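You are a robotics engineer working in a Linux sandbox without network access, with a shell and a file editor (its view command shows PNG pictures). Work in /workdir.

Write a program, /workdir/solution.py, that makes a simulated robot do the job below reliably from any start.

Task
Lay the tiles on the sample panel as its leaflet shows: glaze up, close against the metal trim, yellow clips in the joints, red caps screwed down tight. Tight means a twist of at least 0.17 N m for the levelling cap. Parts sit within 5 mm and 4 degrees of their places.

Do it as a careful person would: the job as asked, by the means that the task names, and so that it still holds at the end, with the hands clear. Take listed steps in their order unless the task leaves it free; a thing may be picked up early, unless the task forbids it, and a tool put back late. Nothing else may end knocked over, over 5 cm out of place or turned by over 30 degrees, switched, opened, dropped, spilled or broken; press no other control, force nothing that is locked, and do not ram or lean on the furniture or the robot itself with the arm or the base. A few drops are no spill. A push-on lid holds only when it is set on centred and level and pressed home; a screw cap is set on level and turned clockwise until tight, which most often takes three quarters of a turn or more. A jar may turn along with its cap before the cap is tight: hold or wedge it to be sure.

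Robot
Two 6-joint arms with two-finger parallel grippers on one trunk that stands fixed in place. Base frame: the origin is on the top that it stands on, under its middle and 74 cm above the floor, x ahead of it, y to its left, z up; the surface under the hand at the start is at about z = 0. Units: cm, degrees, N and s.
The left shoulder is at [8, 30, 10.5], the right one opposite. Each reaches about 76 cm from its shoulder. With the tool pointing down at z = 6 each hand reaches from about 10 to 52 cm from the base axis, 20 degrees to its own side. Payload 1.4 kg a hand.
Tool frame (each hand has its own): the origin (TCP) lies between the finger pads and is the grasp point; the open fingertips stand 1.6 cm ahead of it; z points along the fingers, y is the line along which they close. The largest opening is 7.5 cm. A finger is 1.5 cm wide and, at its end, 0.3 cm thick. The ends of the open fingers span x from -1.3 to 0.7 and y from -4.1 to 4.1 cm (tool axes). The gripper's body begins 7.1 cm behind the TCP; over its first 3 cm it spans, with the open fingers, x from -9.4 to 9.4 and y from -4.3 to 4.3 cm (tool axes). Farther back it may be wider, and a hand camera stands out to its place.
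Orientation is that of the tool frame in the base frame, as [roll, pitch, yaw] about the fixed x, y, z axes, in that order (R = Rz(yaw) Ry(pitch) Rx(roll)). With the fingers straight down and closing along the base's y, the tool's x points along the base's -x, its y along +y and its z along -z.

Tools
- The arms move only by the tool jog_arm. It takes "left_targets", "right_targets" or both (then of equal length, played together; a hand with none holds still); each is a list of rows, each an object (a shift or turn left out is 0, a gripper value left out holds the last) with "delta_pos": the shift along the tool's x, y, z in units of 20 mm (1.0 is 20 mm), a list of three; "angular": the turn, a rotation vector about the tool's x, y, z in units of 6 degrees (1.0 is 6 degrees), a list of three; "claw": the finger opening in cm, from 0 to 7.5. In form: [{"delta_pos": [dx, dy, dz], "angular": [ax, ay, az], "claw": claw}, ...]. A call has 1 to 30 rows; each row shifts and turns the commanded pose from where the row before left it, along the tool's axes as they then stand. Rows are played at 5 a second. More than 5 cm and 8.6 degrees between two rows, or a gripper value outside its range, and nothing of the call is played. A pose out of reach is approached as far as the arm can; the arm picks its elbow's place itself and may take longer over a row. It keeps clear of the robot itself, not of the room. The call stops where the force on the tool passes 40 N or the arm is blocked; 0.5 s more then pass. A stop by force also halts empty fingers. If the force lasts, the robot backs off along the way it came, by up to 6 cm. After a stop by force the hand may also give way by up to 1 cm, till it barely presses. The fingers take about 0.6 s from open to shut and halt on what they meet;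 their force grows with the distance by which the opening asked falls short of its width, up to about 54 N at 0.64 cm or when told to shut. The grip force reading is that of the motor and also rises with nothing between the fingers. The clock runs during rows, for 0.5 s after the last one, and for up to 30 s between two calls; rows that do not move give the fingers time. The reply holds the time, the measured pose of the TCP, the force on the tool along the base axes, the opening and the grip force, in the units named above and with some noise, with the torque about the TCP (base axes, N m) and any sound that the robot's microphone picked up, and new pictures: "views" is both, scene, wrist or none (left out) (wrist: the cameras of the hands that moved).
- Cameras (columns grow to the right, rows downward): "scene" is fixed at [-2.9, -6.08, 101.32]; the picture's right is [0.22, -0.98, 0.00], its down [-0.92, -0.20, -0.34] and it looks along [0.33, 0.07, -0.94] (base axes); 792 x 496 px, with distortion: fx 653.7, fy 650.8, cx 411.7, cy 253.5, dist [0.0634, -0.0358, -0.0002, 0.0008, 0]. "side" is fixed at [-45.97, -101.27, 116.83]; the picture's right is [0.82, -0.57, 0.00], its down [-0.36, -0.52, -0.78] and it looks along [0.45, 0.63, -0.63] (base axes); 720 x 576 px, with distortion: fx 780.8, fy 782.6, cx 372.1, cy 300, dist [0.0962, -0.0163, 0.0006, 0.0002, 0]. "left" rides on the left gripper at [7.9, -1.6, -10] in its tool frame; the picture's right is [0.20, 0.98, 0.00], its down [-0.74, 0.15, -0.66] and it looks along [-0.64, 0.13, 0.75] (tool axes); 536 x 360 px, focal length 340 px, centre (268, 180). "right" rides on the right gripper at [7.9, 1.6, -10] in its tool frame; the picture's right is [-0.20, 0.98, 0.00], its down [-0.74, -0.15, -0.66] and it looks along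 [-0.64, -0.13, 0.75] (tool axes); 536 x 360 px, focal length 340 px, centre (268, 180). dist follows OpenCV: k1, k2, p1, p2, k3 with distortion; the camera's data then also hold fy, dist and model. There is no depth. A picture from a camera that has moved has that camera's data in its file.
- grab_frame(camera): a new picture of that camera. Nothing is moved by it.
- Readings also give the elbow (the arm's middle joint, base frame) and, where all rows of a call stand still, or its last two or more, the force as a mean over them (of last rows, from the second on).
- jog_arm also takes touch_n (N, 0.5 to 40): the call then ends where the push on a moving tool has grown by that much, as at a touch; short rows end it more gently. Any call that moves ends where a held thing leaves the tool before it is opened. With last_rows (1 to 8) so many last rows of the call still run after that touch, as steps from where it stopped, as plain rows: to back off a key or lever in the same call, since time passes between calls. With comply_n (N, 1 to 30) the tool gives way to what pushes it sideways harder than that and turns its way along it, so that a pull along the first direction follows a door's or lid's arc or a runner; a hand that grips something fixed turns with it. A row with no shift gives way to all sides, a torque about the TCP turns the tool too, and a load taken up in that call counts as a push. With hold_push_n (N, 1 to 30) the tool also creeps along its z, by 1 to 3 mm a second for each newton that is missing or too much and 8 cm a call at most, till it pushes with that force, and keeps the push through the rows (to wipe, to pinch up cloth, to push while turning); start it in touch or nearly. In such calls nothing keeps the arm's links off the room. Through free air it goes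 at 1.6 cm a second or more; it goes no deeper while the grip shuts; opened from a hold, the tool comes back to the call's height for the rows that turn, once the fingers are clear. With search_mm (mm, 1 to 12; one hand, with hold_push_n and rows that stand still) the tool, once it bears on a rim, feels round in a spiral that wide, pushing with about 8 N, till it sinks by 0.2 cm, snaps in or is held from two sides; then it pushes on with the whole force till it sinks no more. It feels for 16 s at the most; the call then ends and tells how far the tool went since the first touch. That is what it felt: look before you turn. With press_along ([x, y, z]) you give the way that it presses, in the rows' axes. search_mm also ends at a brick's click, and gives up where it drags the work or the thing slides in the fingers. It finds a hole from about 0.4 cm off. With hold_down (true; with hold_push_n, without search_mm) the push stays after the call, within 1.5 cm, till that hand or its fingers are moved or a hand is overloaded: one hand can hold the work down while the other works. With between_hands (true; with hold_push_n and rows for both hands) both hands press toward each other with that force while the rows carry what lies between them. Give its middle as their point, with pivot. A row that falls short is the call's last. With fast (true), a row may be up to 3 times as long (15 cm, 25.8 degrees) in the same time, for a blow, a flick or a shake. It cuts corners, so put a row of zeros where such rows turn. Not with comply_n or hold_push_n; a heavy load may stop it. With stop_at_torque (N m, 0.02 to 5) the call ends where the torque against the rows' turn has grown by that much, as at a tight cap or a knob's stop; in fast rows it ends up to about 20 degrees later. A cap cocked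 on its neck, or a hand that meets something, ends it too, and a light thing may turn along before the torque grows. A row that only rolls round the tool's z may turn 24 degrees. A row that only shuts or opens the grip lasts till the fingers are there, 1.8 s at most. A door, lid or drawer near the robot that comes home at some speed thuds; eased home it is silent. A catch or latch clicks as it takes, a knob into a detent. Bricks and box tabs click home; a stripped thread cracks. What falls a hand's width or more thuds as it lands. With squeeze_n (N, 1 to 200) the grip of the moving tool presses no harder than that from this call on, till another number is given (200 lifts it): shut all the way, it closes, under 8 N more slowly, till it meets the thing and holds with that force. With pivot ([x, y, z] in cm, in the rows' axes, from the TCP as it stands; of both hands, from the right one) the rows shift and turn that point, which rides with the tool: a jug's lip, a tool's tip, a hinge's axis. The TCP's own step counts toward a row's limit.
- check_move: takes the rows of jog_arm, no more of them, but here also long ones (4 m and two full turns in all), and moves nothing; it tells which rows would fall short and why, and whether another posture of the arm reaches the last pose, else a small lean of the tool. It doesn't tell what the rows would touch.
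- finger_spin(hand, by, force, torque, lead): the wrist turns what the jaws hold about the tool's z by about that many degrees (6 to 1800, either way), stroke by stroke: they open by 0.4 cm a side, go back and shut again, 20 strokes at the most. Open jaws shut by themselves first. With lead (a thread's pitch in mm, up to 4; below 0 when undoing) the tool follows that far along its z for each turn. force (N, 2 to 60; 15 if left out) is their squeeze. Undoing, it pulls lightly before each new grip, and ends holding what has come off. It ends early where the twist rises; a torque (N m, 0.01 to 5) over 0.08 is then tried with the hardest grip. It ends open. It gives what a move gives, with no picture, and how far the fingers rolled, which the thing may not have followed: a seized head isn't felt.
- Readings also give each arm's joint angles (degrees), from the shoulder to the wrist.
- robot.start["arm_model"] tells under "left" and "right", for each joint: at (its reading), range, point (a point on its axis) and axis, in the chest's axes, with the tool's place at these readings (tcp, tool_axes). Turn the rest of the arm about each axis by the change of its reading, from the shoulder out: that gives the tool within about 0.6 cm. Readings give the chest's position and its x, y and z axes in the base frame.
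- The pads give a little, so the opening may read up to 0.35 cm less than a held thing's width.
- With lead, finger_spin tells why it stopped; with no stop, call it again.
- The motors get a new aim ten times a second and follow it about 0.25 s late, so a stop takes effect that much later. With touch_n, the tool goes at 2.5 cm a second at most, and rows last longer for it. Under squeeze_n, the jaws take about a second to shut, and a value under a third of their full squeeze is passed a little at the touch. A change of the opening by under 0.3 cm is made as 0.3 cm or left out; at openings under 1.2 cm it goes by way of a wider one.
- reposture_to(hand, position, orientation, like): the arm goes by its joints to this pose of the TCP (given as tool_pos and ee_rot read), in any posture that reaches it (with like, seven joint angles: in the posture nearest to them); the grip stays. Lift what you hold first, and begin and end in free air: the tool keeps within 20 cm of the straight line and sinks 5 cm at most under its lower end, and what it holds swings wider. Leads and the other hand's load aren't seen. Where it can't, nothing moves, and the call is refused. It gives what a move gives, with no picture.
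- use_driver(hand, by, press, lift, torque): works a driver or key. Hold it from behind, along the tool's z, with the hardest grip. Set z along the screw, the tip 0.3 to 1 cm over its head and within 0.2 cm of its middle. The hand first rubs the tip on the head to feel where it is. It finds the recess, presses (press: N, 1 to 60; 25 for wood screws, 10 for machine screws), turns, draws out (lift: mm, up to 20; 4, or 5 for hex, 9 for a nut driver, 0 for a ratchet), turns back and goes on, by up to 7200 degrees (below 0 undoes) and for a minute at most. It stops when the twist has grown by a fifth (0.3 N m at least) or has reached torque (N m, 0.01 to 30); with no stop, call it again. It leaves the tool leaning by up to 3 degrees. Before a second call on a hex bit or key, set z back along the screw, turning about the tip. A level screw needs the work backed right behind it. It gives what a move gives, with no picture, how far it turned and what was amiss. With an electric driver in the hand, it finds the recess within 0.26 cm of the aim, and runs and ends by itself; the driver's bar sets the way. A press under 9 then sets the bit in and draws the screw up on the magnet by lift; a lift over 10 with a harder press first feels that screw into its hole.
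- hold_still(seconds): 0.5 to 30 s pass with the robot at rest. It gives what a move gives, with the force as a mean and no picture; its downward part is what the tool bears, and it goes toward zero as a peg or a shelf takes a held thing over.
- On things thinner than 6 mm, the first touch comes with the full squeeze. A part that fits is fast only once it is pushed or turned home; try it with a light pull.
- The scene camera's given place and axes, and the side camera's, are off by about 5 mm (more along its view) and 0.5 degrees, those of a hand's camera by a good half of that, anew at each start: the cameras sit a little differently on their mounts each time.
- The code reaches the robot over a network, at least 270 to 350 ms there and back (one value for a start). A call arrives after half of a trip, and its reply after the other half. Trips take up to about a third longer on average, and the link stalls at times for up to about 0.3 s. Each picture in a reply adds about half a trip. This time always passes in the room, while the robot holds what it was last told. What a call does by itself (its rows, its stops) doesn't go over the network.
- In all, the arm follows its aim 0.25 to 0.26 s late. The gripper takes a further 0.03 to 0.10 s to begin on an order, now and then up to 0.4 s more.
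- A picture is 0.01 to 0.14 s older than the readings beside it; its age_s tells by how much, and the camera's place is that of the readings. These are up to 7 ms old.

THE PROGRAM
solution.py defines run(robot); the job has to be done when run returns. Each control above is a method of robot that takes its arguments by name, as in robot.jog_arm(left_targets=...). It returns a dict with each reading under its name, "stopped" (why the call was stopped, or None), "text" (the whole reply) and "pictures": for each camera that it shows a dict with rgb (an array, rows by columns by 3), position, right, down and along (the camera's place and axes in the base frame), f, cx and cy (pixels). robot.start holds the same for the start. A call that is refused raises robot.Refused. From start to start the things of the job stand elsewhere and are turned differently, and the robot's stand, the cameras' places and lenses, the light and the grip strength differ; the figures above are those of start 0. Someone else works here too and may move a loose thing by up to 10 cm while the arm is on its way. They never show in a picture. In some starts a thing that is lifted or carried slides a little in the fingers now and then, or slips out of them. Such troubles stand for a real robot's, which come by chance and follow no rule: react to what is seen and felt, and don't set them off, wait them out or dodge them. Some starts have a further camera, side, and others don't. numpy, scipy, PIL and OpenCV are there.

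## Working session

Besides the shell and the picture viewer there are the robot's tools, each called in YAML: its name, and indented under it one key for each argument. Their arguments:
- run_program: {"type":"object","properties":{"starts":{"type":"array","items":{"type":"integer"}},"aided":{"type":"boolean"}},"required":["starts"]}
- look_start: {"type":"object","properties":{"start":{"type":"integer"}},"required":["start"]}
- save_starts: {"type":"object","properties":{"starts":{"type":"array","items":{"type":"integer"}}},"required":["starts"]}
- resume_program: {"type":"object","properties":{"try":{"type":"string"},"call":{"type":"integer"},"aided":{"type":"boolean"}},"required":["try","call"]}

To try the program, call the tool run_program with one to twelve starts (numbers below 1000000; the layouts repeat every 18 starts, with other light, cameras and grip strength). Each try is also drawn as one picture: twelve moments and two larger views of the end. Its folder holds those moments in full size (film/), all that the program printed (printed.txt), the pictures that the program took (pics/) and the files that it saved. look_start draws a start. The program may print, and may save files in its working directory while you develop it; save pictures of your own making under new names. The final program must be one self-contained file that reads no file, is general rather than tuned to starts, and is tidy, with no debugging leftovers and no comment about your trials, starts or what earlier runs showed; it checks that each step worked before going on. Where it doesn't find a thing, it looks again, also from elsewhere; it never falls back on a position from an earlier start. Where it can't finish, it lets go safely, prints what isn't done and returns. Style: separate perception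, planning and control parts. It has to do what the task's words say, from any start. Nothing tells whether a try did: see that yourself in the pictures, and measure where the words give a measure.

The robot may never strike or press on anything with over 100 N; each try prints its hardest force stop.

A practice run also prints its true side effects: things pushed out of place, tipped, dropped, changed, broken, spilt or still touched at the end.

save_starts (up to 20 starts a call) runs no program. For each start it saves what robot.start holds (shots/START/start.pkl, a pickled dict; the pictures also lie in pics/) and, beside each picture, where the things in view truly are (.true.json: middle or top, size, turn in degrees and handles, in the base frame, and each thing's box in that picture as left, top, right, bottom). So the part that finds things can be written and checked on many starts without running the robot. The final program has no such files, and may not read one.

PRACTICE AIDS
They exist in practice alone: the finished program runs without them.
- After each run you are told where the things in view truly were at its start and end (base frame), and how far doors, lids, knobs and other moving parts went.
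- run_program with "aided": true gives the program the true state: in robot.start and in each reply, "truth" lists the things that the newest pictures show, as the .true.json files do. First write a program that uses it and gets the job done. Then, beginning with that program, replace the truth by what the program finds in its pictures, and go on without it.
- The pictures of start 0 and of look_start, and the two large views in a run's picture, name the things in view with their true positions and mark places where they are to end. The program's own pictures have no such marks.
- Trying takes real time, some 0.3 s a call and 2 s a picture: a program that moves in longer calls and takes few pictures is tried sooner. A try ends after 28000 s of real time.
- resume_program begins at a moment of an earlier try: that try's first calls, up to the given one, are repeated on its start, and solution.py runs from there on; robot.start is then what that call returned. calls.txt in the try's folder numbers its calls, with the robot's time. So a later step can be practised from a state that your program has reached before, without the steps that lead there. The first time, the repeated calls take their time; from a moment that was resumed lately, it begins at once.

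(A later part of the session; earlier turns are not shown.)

```bash
cd /workdir; cat src/70_job*
```

```text
# ======================================================================================
# The job
# ======================================================================================

class Job:
    """Works through the leaflet, checking each step and trying it again after a setback."""

    ATTEMPTS = 8
    TIGHT, TIGHT_ENOUGH, TURN_BACK = 0.38, 0.27, 4.5 * DEG
    AROUND_CAP = 2 * NECK_RADIUS + 1.8

    def __init__(self, robot):
        self.link = Link(robot)
        self.bench = Bench(Calibration(robot.start))
        self.planner, self.eyes = Planner(self.bench), Eyes(self.link, self.bench)
        self.arms = {hand: Arm(self.link, hand, self.planner) for hand in HANDS}
        self.slots, self.upset = leaflet(), False

    # ---- The whole ----

    def work(self):
        self.persist(self.prepare)
        for count in range(len(self.slots)):
            self.persist(self.fill_all, self.slots[:count + 1])

    def persist(self, step, *arguments):
        for _ in range(self.ATTEMPTS):
            try:
                if self.upset:
                    self.recover()
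                return step(*arguments)
            except SETBACKS as setback:
                print(f"Setback: {setback}.")
                self.upset = True
        raise Setback("a step fails again and again")

    def fill_all(self, slots):
        for slot in slots:
            if not slot.done:
                self.fill(slot)

    def fill(self, slot):
        set_down, finish = {"tile": (self.lay_tile, self.align_tile), "clip": (self.lay_clip, self.slide_clip),
                            "cap": (self.lay_cap, self.tighten)}[slot.kind.shape]
        arm = None if slot.part is not None else self.fetch(slot)
        if arm is not None:
            set_down(arm, slot)
        finish(slot)
        slot.done = True

    def recover(self):
        """Starts afresh from a look over the bench. Clips that no tile holds yet are checked again."""
        for arm in self.arms.values():
            self.free(arm)
        self.scan()
        if not any(self.bench.on_panel(part.middle) for part in self.bench.loose(GREEN) + self.bench.loose(WHITE)):
            for slot, cover in zip(self.slots, self.slots[2:]):
                slot.done &= slot.kind is not CLIP or cover.part is not None
        self.upset = False

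    def free(self, arm):
        """Gets a hand empty and clear of the work, whatever it was doing."""
        if arm.parked:
            return
        arm.relax()
        if arm.load is None and arm.opening > 1:
            arm.grip(min(arm.opening + 0.8, WIDEST))
        arm.rise(2.5)
        arm.command = arm.reading
        if arm.load is not None and arm.load.kind is not CLIP and arm.opening < 0.6:
            arm.let_go(sure=False)
        if arm.load is not None:
            with contextlib.suppress(*SETBACKS):
                self.eyes.look(arm)
            self.put_aside(arm, arm.hand)

    def leave(self):
        """Ends with both hands empty and away from the work."""
        for arm in self.arms.values():
            for _ in range(3):
                with contextlib.suppress(*SETBACKS):
                    self.free(arm)
                    arm.park()

    # ---- Looking ----

    def use(self, hand):
        """That hand's arm, with the other one out of its way."""
        for other in HANDS:
            if other != hand:
                self.arms[other].park()
        return self.arms[hand]

    def scan(self, anew=False):
        """Looks over the whole bench with both arms aside."""
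        for arm in self.arms.values():
            arm.park()
        view = self.eyes.scene(self.link.picture("scene"), self.arms.values())
        self.eyes.find_panel(view, anew)
        if anew:
            self.bench.board = self.bench.panel
        self.eyes.find_loose_parts(view)

    def prepare(self):
        """Finds the kit, and learns how each arm and its camera stand to the panel."""
        start = self.link.robot.start["pictures"]
        self.eyes.find_panel(self.eyes.scene(start["scene"], self.arms.values()), anew=True)
        self.bench.board = self.bench.panel
        for hand, arm in self.arms.items():
            self.eyes.learn_mount(arm, start[hand])
        self.scan(anew=True)
        for hand in ("right", "left"):
            self.calibrate(self.use(hand))

    def calibrate(self, arm):
        side, seen = SIDE[arm.hand], 0
        stations = [(-11, 5, -10, 15), (-9, 2, -70, 15), (-12, 8, 30, 0), (-13, 0, -35, 30), (-8, 9, 0, 15)]
        for x, y, heading, lean in stations:
            target = apply(self.bench.panel, (x, PANEL_MIDDLE[1] + side * y, RIB_TOP))
            options = self.planner.viewpoints(arm.hand, target, side * heading * DEG, lean * DEG, 9.0)
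            if options:
                arm.go_to(options[0][1], claw=WIDEST if seen == 0 else 4.0 / seen)
                seen += self.eyes.look(arm, learn_mount=True).shows_panel
            if seen == 3:
                return
        if seen == 0:
            raise Setback(f"the {arm.hand} hand does not see the panel")

    def views_of(self, point, distance):
        """Views of a point from near by, each from another side."""
        options = sorted(((cost + 0.04 * norm(point - arm.chain.base) + 0.5 * arm.parked, arm.hand, tool)
                          for arm in self.arms.values()
                          for cost, tool in self.planner.viewpoints(arm.hand, point, distance=distance)),
                         key=lambda option: option[0])
        while options:
            _, hand, tool = options[0]
            arm = self.use(hand)
            arm.go_to(tool, claw=WIDEST)
            view = self.eyes.look(arm)
            self.eyes.detect(view)
            yield view
            options = [option for option in options if norm(step_between(tool, option[2])[3:]) > 40 * DEG]

    def inspect(self, part):
        """Measures a part from near by, or strikes it off the list if it is not there."""
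        for view in itertools.islice(self.views_of(part.middle, 7.5), 3):
            if part.sure or self.eyes.measure(view, part):
                return
        self.bench.parts.remove(part)

    def survey(self, kind):
        """Measures the loose parts of a kind; tiles on their rack are measured as they are taken.
        While none is known, the hands' cameras search the bench."""
        for place in (None, *itertools.product((-30, -12), np.arange(-48, 20, 13))):
            if place is not None:
                for view in itertools.islice(self.views_of(apply(self.bench.board, (*place, RACK_TOP)), 13), 1):
                    for pose in itertools.islice(self.eyes.sightings(view, kind), 2):
                        self.bench.note(kind, pose, False)
            while doubtful := [part for part in self.bench.loose(kind) if not (part.sure or self.bench.on_rack(part))]:
                self.inspect(doubtful[0])
            if self.bench.loose(kind):
                return
        raise Setback(f"no loose {kind.name} is found")

    # ---- Fetching a part ----

    def fetch(self, slot):
        """Takes a part for the slot into a hand that can lay it, and gives that arm; gives None if
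        a part lies there already."""
        waiting = [slot] + [other for other in self.slots
                            if other.kind is slot.kind and other.part is None and other is not slot]
        for _ in range(4):
            self.survey(slot.kind)
            for part in self.bench.loose(slot.kind):
                if self.planner.nearly_laid(slot, part):
                    slot.take_in(part)
                    return None
            part, hand, grip, relative = self.planner.choose(waiting)
            if hand is not None:
                return self.take(self.use(hand), part, grip, relative)
            self.make_reachable(part, self.planner.helper(slot))
        raise Setback(f"no {slot.kind.name} can be brought to its place")

    def make_reachable(self, part, helper):
        """Stands a part up or hands it over by way of the bench, or else clears the room around it."""
        neighbours = sorted((other for other in self.bench.parts
                             if other.loose and norm(other.middle - part.middle) < 9),
                            key=lambda other: norm(other.middle - part.middle))
        for other in neighbours:
            if not other.sure:
                return self.inspect(other)
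        for other in neighbours:
            detour = self.planner.detour(other, helper)
            if detour is not None:
                return self.put_aside(self.take(self.use(detour[0]), other, *detour[1:]), helper)
        raise Setback(f"a {part.kind.name} lies where no hand can take it")

    def take(self, arm, part, grip, relative):
        """Measures a part from above, grips it and lifts it. A tile that the fingertips hold too
        high or too low is gripped once more."""
        part.grips_tried.append((arm.hand, grip))
        arm.go_to(backed(part.pose @ relative, Planner.HOVER), claw=grip.opening)
        for _ in range(3):
            if not self.eyes.measure(self.eyes.look(arm), part):
                part.sure = False
                raise Setback(f"the {part.kind.name} is not where it was")
            tool = part.pose @ relative
            hover = backed(tool, Planner.HOVER)
            if norm(step_between(arm.tool, hover)[:3]) < 1.5:
                break
            arm.go_to(hover)
        arm.glide(hover, backed(tool, 1.2))
        arm.correct()
        self.close_on(arm, part, grip, tool)
        if part.kind.shape == "tile":
            self.eyes.look(arm)
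            too_high = fingertip_level(inv(arm.in_hand)) - fingertip_level(grip.pose)
            if abs(too_high) > 0.25:
                arm.let_go(sure=True)
                arm.grip(grip.opening)
                tool = shifted(tool, -np.clip(too_high, -0.6, 0.5) * EZ)
                self.close_on(arm, part, grip, tool)
        away = -0.5 * self.bench.panel[:3, 0] * (part.kind is CLIP and self.bench.on_panel(part.middle))
        lift = (2.2 if part.kind.shape == "tile" else 1.5) * EZ
        arm.glide(shifted(tool, away), shifted(tool, away + lift), speed=0.6)
        self.eyes.look(arm)
        return arm

    def close_on(self, arm, part, grip, tool):
        arm.glide(tool, speed=0.6)
        arm.settle(tool, 0.12, tries=1)
        arm.grip(0.0)
        if not grip.width - 0.5 < arm.opening < grip.width + 0.4:
            part.sure = False
            arm.grip(grip.opening)
            raise Setback(f"the fingers miss the {part.kind.name}")
        arm.hold(part, inv(grip.pose), tool)

    def put_aside(self, arm, helper):
        """Sets the held part down upright in a free place, or else back where it was."""
        part, opening = arm.load, min(arm.opening + 1.5, WIDEST)
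        pose = self.planner.aside(arm.hand, part, inv(arm.in_hand), opening, helper)
        tool = arm.taken_at if pose is None else pose @ inv(arm.in_hand)
        arm.go_to(shifted(tool, 2 * EZ))
        arm.glide(shifted(tool, 0.7 * EZ))
        arm.correct()
        arm.glide(shifted(tool, -0.2 * EZ), speed=0.3, wait=1)
        arm.relax()
        arm.let_go(sure=False)
        arm.grip(opening)
        arm.rise(3.0)

    def bring(self, arm, slot, offset):
        """Carries the held part to an offset from where it is to be set down, and measures there
        how it is held. Gives the pose to set it down in, in the panel's frame."""
        pose = None
        for arrived in (False, True, True, True):
            obstacles = Obstacles(self.bench, slot.beneath())
            option = self.planner.lay(arm.hand, slot, inv(arm.in_hand), arm.opening, obstacles, 0.1, pose)
            if option is None:
                raise Setback(f"the {slot.kind.name} cannot be laid as it is held")
            pose, local = option[1], inv(self.bench.panel) @ option[1]
            off = step_between(self.bench.panel @ shifted(local, offset), arm.load.pose)
            if arrived and norm(off[:3]) < 1.0 and norm(off[3:]) < 6 * DEG:
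                return local
            arm.go_to(self.holding(arm, shifted(local, offset)))
            self.eyes.look(arm)
        raise Setback(f"the {slot.kind.name} does not come to its place")

    def holding(self, arm, local):
        """The tool's pose that gives the held part this pose in the panel's frame."""
        return self.bench.panel @ local @ inv(arm.in_hand)

    def release(self, arm, slot, level, opening):
        """Lets go of a part that stands level in its slot, or short of it."""
        slot.take_in(arm.load)
        arm.let_go(sure=True)
        slot.part.pose = flat_pose(np.r_[slot.part.pose[:2, 3], level], yaw_of(slot.part.pose))
        arm.grip(opening)

    def confirm(self, slot):
        """Looks at a laid part from other sides, after it did not show as expected."""
        within = 0.7, 0.7, 0.85 * (slot.kind is CAP)
        for view in itertools.islice(self.views_of(slot.part.middle, 7.5), 3):
            if self.eyes.locate(view, slot.part, within)[:2].max() < 0.1:
                return
        raise self.vacate(slot, "is not seen where it was laid")

    def vacate(self, slot, fault):
        """Counts the slot's part as loose again, and gives the setback to raise."""
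        slot.part.sure = False
        slot.clear()
        return Setback(f"the {slot} {fault}")

    # ---- Tiles ----

    def lay_tile(self, arm, slot):
        """Moves the tile to the left just above the ribs, which it might catch on, until it meets the
        trim or its neighbour. Sets it down there, a finger's room short of its place."""
        local, left = self.bring(arm, slot, np.array([0, -Planner.TILE_ASIDE, 2.0])), self.bench.panel[:3, 1]

        def at(aside, height):
            return self.holding(arm, shifted(local, (0, aside, height)))

        def lower(aside, height, press):
            if arm.advance(at(aside, height), -EZ, press, 1.2) > 0.35:
                raise Setback(f"the {slot} does not go down")

        arm.correct(0.7)
        lower(-Planner.TILE_ASIDE, 0.5, 0.0)
        contact = (TRIM_GAP, JOINT)[slot.column] + 0.08
        arm.feel(at(contact, 0.4), left)
        pose = arm.tool @ arm.in_hand
        unseen = contact - (pose - self.bench.panel @ local)[:3, 3] @ left
        arm.in_hand = inv(arm.tool) @ shifted(pose, unseen * left)
        arm.glide(at(0, 0.4), speed=0.4)
        arm.settle(at(0, 0.4), 0.12, tries=2)
        lower(0, 0.2, 0.3)
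        arm.relax()
        self.release(arm, slot, RIB_TOP, TILE[0] + 0.7)
        arm.rise(1.8)

    def align_tile(self, slot):
        for _ in range(2):
            self.push_home(slot, 0)
            self.push_home(slot, 1)
            shift, turn = self.bench.offset(slot, slot.part)
            if shift[0] > -0.25 and abs(turn) < 1.5 * DEG:
                return
        if shift[0] < -0.45 or abs(turn) > 3 * DEG:
            raise Setback(f"the {slot} lies askew")

    def push_home(self, slot, axis):
        """Pushes a tile or clip with shut fingers towards the far trim (axis 0) or the left trim
        (axis 1), until a look across that axis shows it at its place."""
        part, within = slot.part, ((0.6, 0.3 * (slot.kind is CLIP), 0), (0.25, 1.2, 0))[axis]
        leads = (0.0, 0.7) if part.kind is CLIP else (0.35, (1.4, 1.7)[axis])
        extra, expected = 0.35 * (part.kind is CLIP or (slot.row, slot.column)[axis] == 0), None
        confirmed = False
        for tolerance in np.linspace((0.12, 0.22)[axis], 0.4, 6):
            arm, direction, touching, _ = self.plan_push(slot, axis, self.arms.values())
            self.use(arm.hand).go_to(shifted(touching, 2.5 * EZ - 0.6 * direction), claw=0.0)
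            confirmed = self.eyes.locate(self.eyes.look(arm), part, within)[axis] > 0.08 and not confirmed
            if confirmed:
                self.confirm(slot)
                continue
            if part.kind is CLIP and abs(self.bench.offset(slot, part)[0][1]) > 0.3:
                raise self.vacate(slot, "stands beside its lane")
            _, direction, touching, gap = self.plan_push(slot, axis, [arm])
            if gap < tolerance:
                return
            extra += 0.0 if expected is None else np.clip(gap - expected, 0, 0.3)
            arm.correct()
            arm.glide(shifted(touching, 1.2 * EZ - 0.6 * direction), shifted(touching, -0.6 * direction), speed=0.7)
            arm.correct()
            expected = arm.advance(shifted(touching, (gap + extra) * direction), direction, *leads)
            moved = min(-self.bench.offset(slot, part)[0][axis], gap + extra - expected)
            part.pose = shifted(part.pose, moved * direction)
            arm.rise(2.0, -0.5 * direction)
        raise self.vacate(slot, "does not come to its place")

    def plan_push(self, slot, axis, arms):
        """The arm and direction of a push, the tool's pose at first touch, and the way to go from there.
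        A tile that lies askew is pushed nearer to the end that lags."""
        part, panel = slot.part, self.bench.panel
        shift, turn = self.bench.offset(slot, part)
        gap, aside = -shift[axis], 0.0
        if part.kind.shape == "tile" and axis == 0 and abs(turn) > 0.8 * DEG:
            aside = np.clip(21 * turn / max(gap, 0.01), -5.5, 5.5)
        size = STEM if part.kind is CLIP else TILE
        contact = part.pose[:3, 3] + panel[:3, :3] @ rotation(turn * EZ) @ (aside * EY - np.eye(3)[axis] * size / 2)
        gap += aside * turn
        for arm in sorted(arms, key=lambda arm: arm.parked):
            tool = self.planner.pusher(arm.hand, part, contact, panel[:3, axis], gap, arm.tool)
            if tool is not None:
                return arm, panel[:3, axis], tool, gap
        raise Setback(f"the {slot} cannot be reached for a push")

    # ---- Clips ----

    def lay_clip(self, arm, slot):
        """Sets the clip down with one side of its foot on the rib beside its lane, so that the other
        side drops into the lane. Takes it again, moves it over until that side meets the opposite rib,
        and lets it fall flat."""
        local = shifted(self.bring(arm, slot, np.array([0, 0.3, 1.6])), (0, 0.3, RIB_TOP - SLAB_TOP + 0.1))
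        across, tool = self.bench.panel[:3, 1], self.holding(arm, local)
        arm.correct()
        arm.glide(tool, speed=0.4)
        arm.settle(tool, 0.12, tries=1)
        self.release(arm, slot, SLAB_TOP, 0.9)
        slot.part.pose = self.bench.panel @ make_pose((local[0, 3], *slot.pose[1:3, 3]))
        arm.grip(0.0)
        arm.glide(shifted(tool, -0.85 * across), shifted(tool, -0.45 * across), speed=0.25)
        arm.grip(1.4)
        arm.rise(3.2)

    def slide_clip(self, slot):
        self.push_home(slot, 0)

    # ---- Caps ----

    def lay_cap(self, arm, slot):
        """Lowers the cap over the stem, circling a little if it catches, until it rests on the thread."""
        local = self.bring(arm, slot, (STEM_TOP - TILE_TOP + 0.9) * EZ)
        local[:2, 3] = (local + inv(self.bench.panel) @ slot.under.part.pose)[:2, 3] / 2

        def at(level):
            return self.holding(arm, shifted(local, (level - TILE_TOP) * EZ))

        arm.correct()
        arm.glide(at(STEM_TOP + 0.4), speed=0.5)
        arm.settle(at(STEM_TOP + 0.4))
        for level in np.linspace(STEM_TOP, THREAD_START - 0.3, 4)[1:]:
            for radius in (0.0, 0.3, 0.6):
                circle = [shifted(at(level), offset) for offset in ring(radius, 0, 6) if radius]
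                arm.glide(*circle, at(level), speed=0.35, wait=1)
                if (arm.tool @ arm.in_hand)[2, 3] < max(level, THREAD_START) + 0.4:
                    break
            else:
                raise Setback("the cap does not go over the stem")
        arm.relax()
        self.release(arm, slot, THREAD_START, self.AROUND_CAP)

    def check_cap(self, arm, slot):
        """The level of a cap's underside, by a look at it."""
        if self.eyes.locate(self.eyes.look(arm), slot.part, (0.25, 0.25, 0.85)).max() > 0.3:
            tool = arm.tool
            self.confirm(slot)
            self.use(arm.hand).go_to(tool, claw=self.AROUND_CAP)
        if norm(self.bench.offset(slot, slot.part)[0][:2]) > 0.8:
            raise self.vacate(slot, "stands beside its stem")
        return slot.part.pose[2, 3]

    def tighten(self, slot):
        """Screws the cap down stroke by stroke until the twist shows that it is tight. That twists the
        clip in its lane, so a column's last cap is turned a little back with all that it clamps."""
        hand, lean, headings = self.planner.strokes(slot, self.AROUND_CAP)
        arm = self.use(hand)
        arm.go_to(screwing(slot.part.pose[:3, 3], slot.part.pose[2, 3] + 0.3, headings[0], lean), claw=self.AROUND_CAP)
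        level = np.clip(self.check_cap(arm, slot), TILE_TOP, THREAD_START)
        screw = Screwing(arm, slot.part.pose[:3, 3], level, lean, headings, self.bench.panel[:3, 0])
        peak, strained = 0.0, 0
        while peak < (self.TIGHT if strained < 3 else self.TIGHT_ENOUGH):
            if screw.turned > ((level - TILE_TOP) / THREAD_PITCH + 1.6) * 360 * DEG:
                if level > TILE_TOP + 0.45 or strained:
                    raise Setback(f"the {slot} does not become tight")
                screw.take_hold(self.AROUND_CAP)
                arm.hold(slot.part, inv(arm.tool) @ slot.part.pose, arm.tool)
                raise self.vacate(slot, "has missed the thread and is taken off")
            screw.take_hold(self.AROUND_CAP)
            if screw.stroke():
                peak = max(peak, screw.strain(self.TIGHT, self.TURN_BACK * slot.row))
                strained += peak > 0.15
            arm.grip(self.AROUND_CAP)
            slot.part.pose[2, 3] = screw.level
        if self.check_cap(arm, slot) > TILE_TOP + 0.45:
            raise Setback(f"the {slot} binds above the tiles")
        arm.rise(2.0)


def run(robot):
    job = Job(robot)
    try:
        job.work()
    except Setback as setback:
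        print(f"Giving up: {setback}.")
    job.leave()
    undone = [str(slot) for slot in job.slots if not slot.done]
    print("Not done: " + "; ".join(undone) + "." if undone else "All tiles, clips and caps are in place.")
```

```bash
cd /workdir; cat src/40_state*
```

```text
# ======================================================================================
# Perception: what is known of the arms and the bench
# ======================================================================================

class Setback(Exception):
    """A step did not work; it may be tried again after a new look."""


# A fit or a choice that has nothing to go on is handled like any other setback.
SETBACKS = (Setback, ValueError, cv2.error)


class Calibration:
    """A Kalman filter over the panel's place and over what each arm's readings miss: for each
    joint an offset and a give under the hand's weight, a shift of the arm's base, a misfit of the
    hand on the wrist, and a small drift of the tool that fades as it travels. Its frame is the
    scene camera's base frame."""

    OFFSETS, GIVES, BASE, WRIST, DRIFT = slice(0, 6), slice(6, 12), slice(12, 15), slice(15, 21), slice(21, 27)
    ARM = {"left": np.arange(27), "right": np.arange(27, 54)}
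    PANEL = np.arange(54, 57)
    GIVE = np.array([0, 0.01, 0.02, 0.075, 0.08, 0.05]) * DEG
    DRIFT_SPREAD = np.r_[[0.1] * 3, [0.25 * DEG] * 3]
    HAND_MASS_AT, USUAL_LEVERS = (-3, 0, -10), np.array([0, 35, 24, 0, 0, 0])

    def __init__(self, start):
        self.chains = {hand: Chain(start, hand) for hand in HANDS}
        arm = np.r_[np.zeros(6), self.GIVE, np.zeros(15)]
        doubt = np.r_[np.array([0.7, 0.6, 0.6, 2.5, 2, 2]) * DEG, 0.3 * self.GIVE + 0.01 * DEG, 1.3, 1.3, 0.3,
                      [0.15] * 3, [0.3 * DEG] * 3, self.DRIFT_SPREAD]
        self.state = np.r_[arm, arm, np.zeros(3)]
        self.covariance = np.diag(np.r_[doubt, doubt, np.zeros(3)] ** 2)
        self.last_seen_from = {hand: np.eye(4) for hand in HANDS}

    def panel(self, state=None):
        x, y, yaw = (self.state if state is None else state)[self.PANEL]
        return flat_pose((x, y, 0), yaw)

    def place_panel(self, pose):
        self.state[self.PANEL] = pose[0, 3], pose[1, 3], yaw_of(pose)
        self.covariance[self.PANEL] = self.covariance[:, self.PANEL] = 0
        self.doubt_panel(0.4, 1.2 * DEG)

    def doubt_panel(self, shift, turn):
        """Allows for the panel having slid, and having turned about its middle."""
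        swing = turn * np.r_[np.cross(EZ, -self.panel()[:3, :3] @ PANEL_MIDDLE)[:2], 1]
        self.covariance[np.ix_(self.PANEL, self.PANEL)] += np.diag([shift ** 2, shift ** 2, 0]) + np.outer(swing, swing)

    def bends(self, hand, angles, state=None):
        """By how much the joints truly stand off these readings."""
        arm = (self.state if state is None else state)[self.ARM[hand]]
        pose, points, axes = self.chains[hand].forward(angles)
        levers = self.chains[hand].jacobian(make_pose(apply(pose, self.HAND_MASS_AT)), points, axes)[2]
        return arm[self.OFFSETS] - arm[self.GIVES] * (levers + self.USUAL_LEVERS)

    def tool(self, hand, angles, reading=None, state=None):
        """The tool's true pose at these joint readings; its own reading is finer than theirs."""
        arm, chain = (self.state if state is None else state)[self.ARM[hand]], self.chains[hand]
        pose = chain.forward(angles + self.bends(hand, angles, state))[0]
        if reading is not None:
            pose = pose @ inv(chain.forward(angles)[0]) @ reading
        return shifted(nudged(pose @ nudged(np.eye(4), arm[self.WRIST]), arm[self.DRIFT]), arm[self.BASE])

    def angles_for(self, hand, tool, seed=None):
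        """The joint readings at which the tool is truly at this pose, limits aside, or None."""
        arm = self.state[self.ARM[hand]]
        flange = nudged(shifted(tool, -arm[self.BASE]), -arm[self.DRIFT]) @ inv(nudged(np.eye(4), arm[self.WRIST]))
        true = self.chains[hand].inverse(flange, seed)
        return None if true is None else true - self.bends(hand, true - self.bends(hand, true))

    def arrive(self, hand, reading):
        """Lets the drift fade for the way that the tool has come since its last look."""
        way = step_between(self.last_seen_from[hand], reading)
        kept = 0.95 * np.exp(-norm(way[:3]) / 20 - norm(way[3:]) / (70 * DEG))
        drift = self.ARM[hand][self.DRIFT]
        self.state[drift] *= kept
        self.covariance[drift] *= kept
        self.covariance[:, drift] *= kept
        self.covariance[drift, drift] += (1 - kept ** 2) * self.DRIFT_SPREAD ** 2
        self.last_seen_from[hand] = reading

    def slopes(self, hand, angles):
        """How the panel's pose, as seen from the hand, changes with each part of the state."""
        tool, panel = self.tool(hand, angles), self.panel()
        slopes = np.zeros((6, len(self.state)))
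        for i in np.r_[self.ARM[hand], self.PANEL]:
            state = self.state.copy()
            state[i] += 1e-5
            seen = tool @ inv(self.tool(hand, angles, None, state)) @ self.panel(state)
            slopes[:, i] = step_between(panel, seen) / 1e-5
        return slopes

    def expected_spread(self, slopes):
        return slopes @ self.covariance @ slopes.T

    def surprise(self, slopes, seen):
        step = step_between(self.panel(), seen)
        return step @ np.linalg.solve(self.expected_spread(slopes), step)

    def absorb(self, hand, angles, slopes, fit):
        """Takes in a fit of the panel that was made with the expected spread as its prior."""
        expected, tool = self.expected_spread(slopes), self.tool(hand, angles)
        gain = self.covariance @ slopes.T @ inv(expected)
        for _ in range(3):
            self.state += gain @ step_between(tool @ inv(self.tool(hand, angles)) @ self.panel(), fit.pose)
        self.covariance -= gain @ (expected - fit.covariance) @ gain.T
        self.covariance = (self.covariance + self.covariance.T) / 2


class Part:
    """A tile, clip or cap. It is sure once a hand's camera has measured its pose."""

    def __init__(self, kind, pose, sure=False):
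        self.kind, self.pose, self.sure = kind, pose, sure
        self.slot, self.held, self.grips_tried = None, False, []

    @property
    def middle(self):
        return apply(self.pose, self.kind.middle)

    @property
    def loose(self):
        return self.slot is None and not self.held


class Bench:
    """Where the board, the panel and the parts are."""

    def __init__(self, calibration):
        self.calibration, self.board, self.parts = calibration, np.eye(4), []

    @property
    def panel(self):
        return self.calibration.panel()

    def loose(self, kind):
        return [part for part in self.parts if part.kind is kind and part.loose]

    def carry_along(self, former_panel):
        """Moves what lies on the panel with it, after the panel's pose has changed."""
        for part in self.parts:
            if part.slot is not None:
                part.pose = self.panel @ inv(former_panel) @ part.pose

    def in_work_area(self, places):
        local = (np.asarray(places)[..., :2] - self.board[:2, 3]) @ self.board[:2, :2]
        return ((local > BOARD[0][:2] - (26, 6)) & (local < BOARD[1][:2] + (5, 6))).all(-1)

    def on_panel(self, point, margin=0.0):
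        local = apply(inv(self.panel), point)[:2]
        return bool((local > PANEL_LOW[:2] - margin).all() and (local < PANEL_HIGH[:2] + margin).all())

    def on_rack(self, part):
        """Whether a tile lies squarely on a rack."""
        local = inv(self.board) @ part.pose
        return (part.kind.shape == "tile" and abs(local[0, 1]) < 0.12
                and np.abs(local[1, 3] - np.array(RACKS)).min() < 1.5
                and np.abs(local[0, 3] - np.array(RACK_PLACES)).min() < 1.5)

    def offset(self, slot, part):
        """How far a part is off a slot, in the panel's frame: its shift and its turn."""
        local = inv(self.panel) @ part.pose
        return local[:3, 3] - slot.pose[:3, 3], (yaw_of(local) + np.pi / 2) % np.pi - np.pi / 2

    def faces(self, but=None):
        """The boxes on whose top a part may lie."""
        boxes = [(self.board, *size) for size in (BOARD, *RAILS)]
        boxes += [(self.panel, *size) for size in (*TRIMS, (PANEL_LOW, np.r_[PANEL_HIGH[:2], RIB_TOP]))]
        return boxes + [(part.pose, *standing(TILE)) for part in self.parts
                        if part.kind.shape == "tile" and part is not but and part.sure and not part.held]

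    def heights(self, places, but=None):
        """The height of the topmost face at each place."""
        places = np.asarray(places, np.float32)[..., :2]
        heights = np.zeros(places.shape[:-1], np.float32)
        for pose, low, high in self.faces(but):
            local = (places - pose[:2, 3]) @ pose[:2, :2]
            inside = ((local > low[:2]) & (local < high[:2])).all(-1)
            heights = np.maximum(heights, inside * (pose[2, 3] + high[2] + local @ pose[2, :2]))
        return heights

    def levels_near(self, pose, kind, but=None):
        """The heights of the faces that a part at about this pose may stand on."""
        levels = np.unique(self.heights(apply(pose, footprint(kind)), but).round(2))
        return [*levels, *[SLAB_TOP] * (kind is CLIP and self.on_panel(pose[:3, 3]))]

    def resting_steps(self, tile, steps):
        """Completes level steps from a tile's flat pose with the rise and tilt at which it would rest."""
        pose, points = flat_pose(tile.pose[:3, 3], yaw_of(tile.pose)), footprint(tile.kind)
        arms = (points @ pose[:3, :3].T)[None]
        turns = steps[:, 5, None, None]
        places = pose[:3, 3] + steps[:, None, :3] + np.cos(turns) * arms + np.sin(turns) * np.cross(EZ, arms)
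        heights = self.heights(places, tile)
        slopes = np.array(list(itertools.product((0, -5, 5, -10, 10, -16, 16, -24, 24, -32, 32),
                                                 (0, -3, 3, -6, 6, -9, 9, -12, 12, -16, 16, -20, 20)))) * DEG
        middles = np.array([(heights - (points[:, :2] @ np.sin(slope)).astype(np.float32)).max(1) for slope in slopes])
        best = (middles + 0.3 * norm(slopes, axis=1)[:, None]).argmin(0)
        tilts = np.c_[slopes[best, 1], -slopes[best, 0], 0 * best] @ pose[:3, :3].T
        rises = middles[best, np.arange(len(steps))] - pose[2, 3]
        return pose, steps + np.c_[np.outer(rises, EZ), tilts]

    def blockers(self, but=None, panel=None):
        """The boxes that may hide something from a camera, if need be with the panel at another pose."""
        move = np.eye(4) if panel is None else panel @ inv(self.panel)
        boxes = [(move @ self.panel, *size) for size in (*TRIMS, (PANEL_LOW + 0.15, PANEL_HIGH - 0.15))]
        for part in self.parts:
            if part is not but and (part.sure or part.kind.shape == "tile"):
                pose = part.pose if part.held else move @ part.pose
                boxes += [(pose, low - 0.04, high + 0.04) for low, high in part.kind.boxes]
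        return boxes

    def note(self, kind, pose, sure):
        """Enters a loose part, in place of one of its kind that was thought to be about there."""
        middle = apply(pose, kind.middle)
        near = [part for part in self.loose(kind) if norm((part.middle - middle)[:2]) < 2.2]
        if not near:
            self.parts.append(Part(kind, pose, sure))
            return self.parts[-1]
        part = min(near, key=lambda part: norm(part.middle - middle))
        turned = kind.shape == "tile" and abs(part.pose[:3, 0] @ pose[:3, 1]) > 0.12
        if sure or turned or not part.sure or norm((part.middle - middle)[:2]) > 1.5:
            part.pose, part.sure = pose, sure
        return part


class Eyes:
    """Takes pictures and keeps the calibration and the bench up to date with them."""

    HELD_SPREAD = {"tile": spread((0.5, 0.1, 0.12), np.array([2, 3, 1.2]) * DEG),
                   "clip": spread((0.3, 0.15, 0.15), np.array([1, 1.5, 1.5]) * DEG),
                   "cap": spread((0.4, 0.12, 0.2), np.array([1.5, 2.5, 1]) * DEG)}

    def __init__(self, link, bench):
        self.link, self.bench, self.calibration = link, bench, bench.calibration
        pictures = link.robot.start["pictures"]
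        self.given_mounts = {hand: inv(link.tools[hand]) @ View(pictures[hand]).pose for hand in HANDS}
        self.mounts, self.finger_views = dict(self.given_mounts), {hand: [] for hand in HANDS}

    def learn_mount(self, arm, picture):
        view = View(picture, arm.opening)
        view.pose = self.given_mounts[arm.hand]
        self.finger_views[arm.hand].append(view)
        mount = camera_mount(self.finger_views[arm.hand])
        if mount is not None:
            self.mounts[arm.hand] = mount

    def look(self, arm, learn_mount=False):
        """A hand's view, posed on the bench. Measures the part in the hand and the panel on the way."""
        picture = self.link.picture(arm.hand)
        if learn_mount:
            self.learn_mount(arm, picture)
        view = View(picture, arm.opening)
        view.pose = self.mounts[arm.hand]
        view.mask_gripper(np.eye(4))
        if arm.load is not None:
            self.measure_load(arm, view)
        self.calibration.arrive(arm.hand, arm.reading)
        view.pose = arm.tool @ self.mounts[arm.hand]
        view.shows_panel = self.measure_panel(arm, view)
        if arm.load is not None:
            arm.load.pose = view.pose @ inv(self.mounts[arm.hand]) @ arm.in_hand
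        return view

    def measure_load(self, arm, view):
        kind = arm.load.kind
        edges, doubt = part_edges(kind), self.HELD_SPREAD[kind.shape]
        fit = fit_part(view, kind, arm.in_hand, doubt, reach=8)
        if fit.share < 0.85 or kind.shape == "tile":
            steps = step_grid((2.4, 0.2), None, (0.8, 0.2), None, (16 * DEG, 2 * DEG), None)
            start = search_edges(view, edges, arm.in_hand, steps)
            other = fit_part(view, kind, start, doubt, reach=6)
            fit = other if other.merit > fit.merit + 12 else fit
        if fit.share < 0.5 or fit.agreed < 15:
            raise Setback(f"the {kind.name} is not seen in the hand")
        arm.in_hand = fit.pose
        view.load_fit = fit  #dev

    def open_edges(self, view, pose):
        """The edges of the panel that nothing hides if it has this pose."""
        blockers, edges = self.bench.blockers(panel=pose), []
        for points, directions, cue in panel_edges(view, pose):
            keep = ~hidden(view.pose[:3, 3], apply(pose, points), blockers)
            edges.append((points[keep], directions[keep], cue))
        return edges

    def measure_panel(self, arm, view):
        """Fits the panel if enough of it shows, and corrects the calibration and the view's pose."""
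        calibration, former = self.calibration, self.bench.panel
        if arm.load is not None:
            arm.load.pose = arm.tool @ arm.in_hand
        shown = sum(view.shows(apply(former, edge[0])).sum() for edge in self.open_edges(view, former))
        if shown < 30:
            return False
        slopes = calibration.slopes(arm.hand, arm.angles)
        expected = calibration.expected_spread(slopes)
        wide = expected + spread(1.0, 1.5 * DEG)

        def fit_from(start, doubt):
            return fit_edges([view], self.open_edges, former, doubt, start=start)

        def merit(fit):
            return fit.merit - 2 * min(calibration.surprise(slopes, fit.pose), 35)

        fits = [fit_from(former, expected)]
        for aside in (0.25, -0.25, 0.5, -0.5):
            if max(fit.share for fit in fits) < 0.9 and shown >= 70:
                fits.append(fit_from(former @ make_pose(aside * EY), expected + spread(0.2, 0.2 * DEG)))
        if max(fit.share for fit in fits) < 0.9 and shown >= 70:
            steps = step_grid((1.2, 0.3), (1.6, 0.08), None, None, None, None)
            fits.append(fit_from(search_edges(view, self.open_edges, former, steps, span=2), wide))
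        if max(fit.share for fit in fits) < 0.8 and shown >= 70:
            parts = [apply(part.pose, piece) for part in self.bench.parts if not part.loose
                     for piece in part.kind.pieces]
            start = search_panel(view, former, view.cover(parts, 4))
            fits += [] if start is None else [fit_from(start, wide)]
        best = max(fits, key=merit)
        slide = self.slide(view, best.pose, expected)
        if abs(slide) > 0.25:
            best = fit_from(best.pose @ make_pose(slide * EX), wide)
        view.panel_fit = best  #dev
        if best.share < 0.62 + 0.25 * np.exp(-best.agreed / 60) or best.agreed < (25 if best is fits[0] else 60):
            return False
        if calibration.surprise(slopes, best.pose) > 30:
            calibration.doubt_panel(1.0, 3 * DEG)
        calibration.absorb(arm.hand, arm.angles, slopes, fit_from(best.pose, calibration.expected_spread(slopes)))
        self.bench.carry_along(former)
        view.pose = arm.tool @ self.mounts[arm.hand]
        return True

    def slide(self, view, pose, expected):
        """How far along its ribs the panel lies from a fitted pose. The ribs themselves do not tell,
        and the trim's two rims look alike."""
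        slides, way, former = np.arange(-3.5, 3.5, 0.04), pose[:3, 0], self.bench.panel
        blockers = self.bench.blockers(panel=pose)
        scores = slide_scores(view, pose, slides, blockers)
        for part in self.bench.parts:
            if part.kind.shape == "tile" and part.slot is not None and part.slot.done:
                scores += glaze_scores(view, part.kind, pose @ inv(former) @ part.pose, way, slides, blockers)
        offsets = slides + (pose - former)[:3, 3] @ way
        return slides[np.argmax(scores - np.minimum(offsets ** 2 / (way @ expected[:3, :3] @ way), 12))]

    def shown_share(self, view, part, pose=None):
        """How much of a part's outline lies in the free part of the view."""
        pose = part.pose if pose is None else pose
        points = apply(pose, np.vstack([edge[0] for edge in part_edges(part.kind)(view, pose)]))
        return (view.shows(points) & ~hidden(view.pose[:3, 3], points, self.bench.blockers(part))).mean()

    def settled(self, view, part, fit):
        """The fit with the part flat on the face under it, if that suits the picture as well."""
        level = min(self.bench.levels_near(fit.pose, part.kind, part), key=lambda level: abs(level - fit.pose[2, 3]))
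        if tilt_of(fit.pose) > (3 if part.kind.shape == "tile" else 9) * DEG or abs(level - fit.pose[2, 3]) > 0.7:
            return fit
        flat = flat_pose(view.on_level(view.project(fit.pose[:3, 3]), level), yaw_of(fit.pose))
        doubt = spread((0.5, 0.5, 0.03 if view.shows_panel else 0.1), np.array([0.3, 0.3, 5]) * DEG)
        other = fit_part(view, part.kind, flat, doubt, self.bench.blockers(part), reach=4)
        return other if other.agreed >= 0.85 * fit.agreed else fit

    def measure(self, view, part):
        """Measures a loose part that is about where it is thought to be."""
        blockers, within = self.bench.blockers(part), 0.75 if part.sure else 2.0
        turn = None if part.kind is CAP else (6 * DEG, 1.5 * DEG) if part.sure else (10 * DEG, 2 * DEG)
        start, steps = part.pose, step_grid(*[(within, 0.15 if part.sure else 0.2)] * 2, None, None, None, turn)
        if part.kind.shape == "tile" and not part.sure:
            start, steps = self.bench.resting_steps(part, steps)
        start = search_edges(view, part_edges(part.kind, blockers), start, steps, blockers)
        fit = fit_part(view, part.kind, start, spread((0.5, 0.5, 0.3), np.array([3, 3, 5]) * DEG), blockers)
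        fit = self.settled(view, part, fit)
        view.part_fit = fit  #dev
        if fit.share < 0.6 or fit.agreed < 25:
            return False
        part.pose, part.sure = fit.pose, True
        return True

    def locate(self, view, part, within):
        """Measures a part that stands level on the panel, up to so far along the panel's axes from
        where it is thought to be. Gives the deviations that remain along these axes."""
        blockers, axes = self.bench.blockers(part), np.kron(np.eye(2), self.bench.panel[:3, :3])
        turn = None if part.kind is CAP else (6 * DEG, 1.5 * DEG)
        steps = step_grid(*[(distance, 0.12) for distance in within], None, None, turn) @ axes.T
        doubt = axes @ spread(0.02 + 0.7 * np.array(within), np.array([0.1, 0.1, 5]) * DEG) @ axes.T
        starts = part.pose, search_edges(view, part_edges(part.kind, blockers), part.pose, steps, blockers)
        fit = max((fit_part(view, part.kind, start, doubt, blockers, reach=5, noise=1.9) for start in starts),
                  key=lambda fit: fit.merit)
        view.part_fit = fit  #dev
        if fit.share < (0.45 if part.kind.shape == "tile" else 0.55) or fit.agreed < 12:
            return np.full(3, np.inf)
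        part.pose = flat_pose(np.r_[fit.pose[:2, 3], (fit if within[2] else part).pose[2, 3]], yaw_of(fit.pose))
        return np.sqrt(np.diag(axes.T @ fit.covariance @ axes)[:3])

    def unexplained(self, view, kind, margin):
        """The kind's colour in the view, without the parts that are laid or held."""
        mask = colour_mask(view, kind)
        for part in self.bench.parts:
            if part.kind is kind and not part.loose:
                mask &= ~silhouette(view, kind, part.pose, margin)
        return mask

    def grounded(self, view, place):
        """Follows the ray through a place to 1.3 cm over the face under it. Gives that face's point."""
        pixel = view.project(place)
        for level in (TILE_TOP, RIB_TOP, RACK_TOP, BOARD_TOP, 0.0):
            place = view.on_level(pixel, level + 1.3)
            if self.bench.heights(place) > level - 0.3:
                break
        return place - 1.3 * EZ

    def detect(self, view):
        """Measures each loose clip and cap that a hand's view shows whole."""
        for kind in (CLIP, CAP):
            for patch, place, area in blobs(view, self.unexplained(view, kind, 6), 2.0):
                if not (1.5 < area < 40 and norm(place - view.pose[:3, 3]) < 27 and self.bench.in_work_area(place)):
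                    continue
                place = self.grounded(view, place)
                near = min(self.bench.loose(kind), key=lambda part: norm(part.middle - place), default=None)
                near = near if near is not None and norm((near.middle - place)[:2]) < 3 else Part(kind, np.eye(4))
                fit, quality = fit_blob(view, kind, patch, place[2], self.bench.blockers(near))
                if quality > 0.78 and self.shown_share(view, near, fit.pose) > 0.8:
                    self.bench.note(kind, self.settled(view, near, fit).pose, True)

    def scene(self, picture, arms):
        view = View(picture)
        for arm in arms:
            view.free[view.cover(arm.hulls())] = 0
        return view

    def find_panel(self, view, anew):
        """Takes the panel's pose from the scene picture, anew or if it is clearly no longer where it was."""
        pose, quality = find_panel(view)
        former = self.bench.panel
        if anew and quality < 0.2:
            raise Setback("the panel is not seen")
        if anew or quality > 0.3 and norm(apply(pose, PANEL_MIDDLE) - apply(former, PANEL_MIDDLE)) > 2.5:
            self.calibration.place_panel(pose)
            self.bench.carry_along(former)

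    def find_loose_parts(self, view):
        """Makes the list of loose parts agree with the scene picture."""
        bench, found = self.bench, []
        for kind in KINDS:
            missing = kind.count - sum(part.kind is kind and not part.loose for part in bench.parts)
            poses = itertools.islice(self.sightings(view, kind), missing + (kind.shape != "tile"))
            seen = [bench.note(kind, pose, False) for pose in poses]
            found += seen + [part for part in bench.loose(kind) if part not in seen][:max(0, missing - len(set(seen)))]
        bench.parts = [part for part in bench.parts if part in found or not part.loose]

    def sightings(self, view, kind):
        """Rough poses of what may be loose parts of a kind, the likeliest first."""
        return self.loose_tiles(view, kind) if kind.shape == "tile" else self.loose_patches(view, kind)

    def loose_tiles(self, view, kind):
        def allowed(places):
            inside = self.bench.in_work_area(places)
            for part in self.bench.parts:
                if part.kind is kind and part.slot is not None:
                    inside &= (np.abs((places - part.pose[:2, 3]) @ part.pose[:2, :2]) > (2.2, 5)).any(2)
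            return inside

        for pose in find_tiles(view, kind, allowed):
            known = min(self.bench.loose(kind), key=lambda part: norm(part.middle - pose[:3, 3]), default=None)
            known = known if known is not None and norm((known.middle - pose[:3, 3])[:2]) < 2.2 else None
            level = np.percentile(self.bench.heights(apply(pose, footprint(kind)), known), 96)
            glaze = view.on_level(view.project(pose[:3, 3] + TILE[2] * EZ), level + TILE[2])
            yield make_pose(glaze - TILE[2] * EZ, pose[:3, :3])

    def loose_patches(self, view, kind):
        places = [self.grounded(view, place) for _, place, area in blobs(view, self.unexplained(view, kind, 4), 1.5)
                  if 2.2 < area < 30 and self.bench.in_work_area(place)]
        laid = [part.middle for part in self.bench.parts if part.kind is kind and part.slot is not None]
        places = [place for place in places if all(norm((place - middle)[:2]) > 3 for middle in laid)]
        in_front = apply(self.bench.board, PANEL_MIDDLE - 12 * EX)
        return map(make_pose, sorted(places, key=lambda place: norm(place - in_front)))
```

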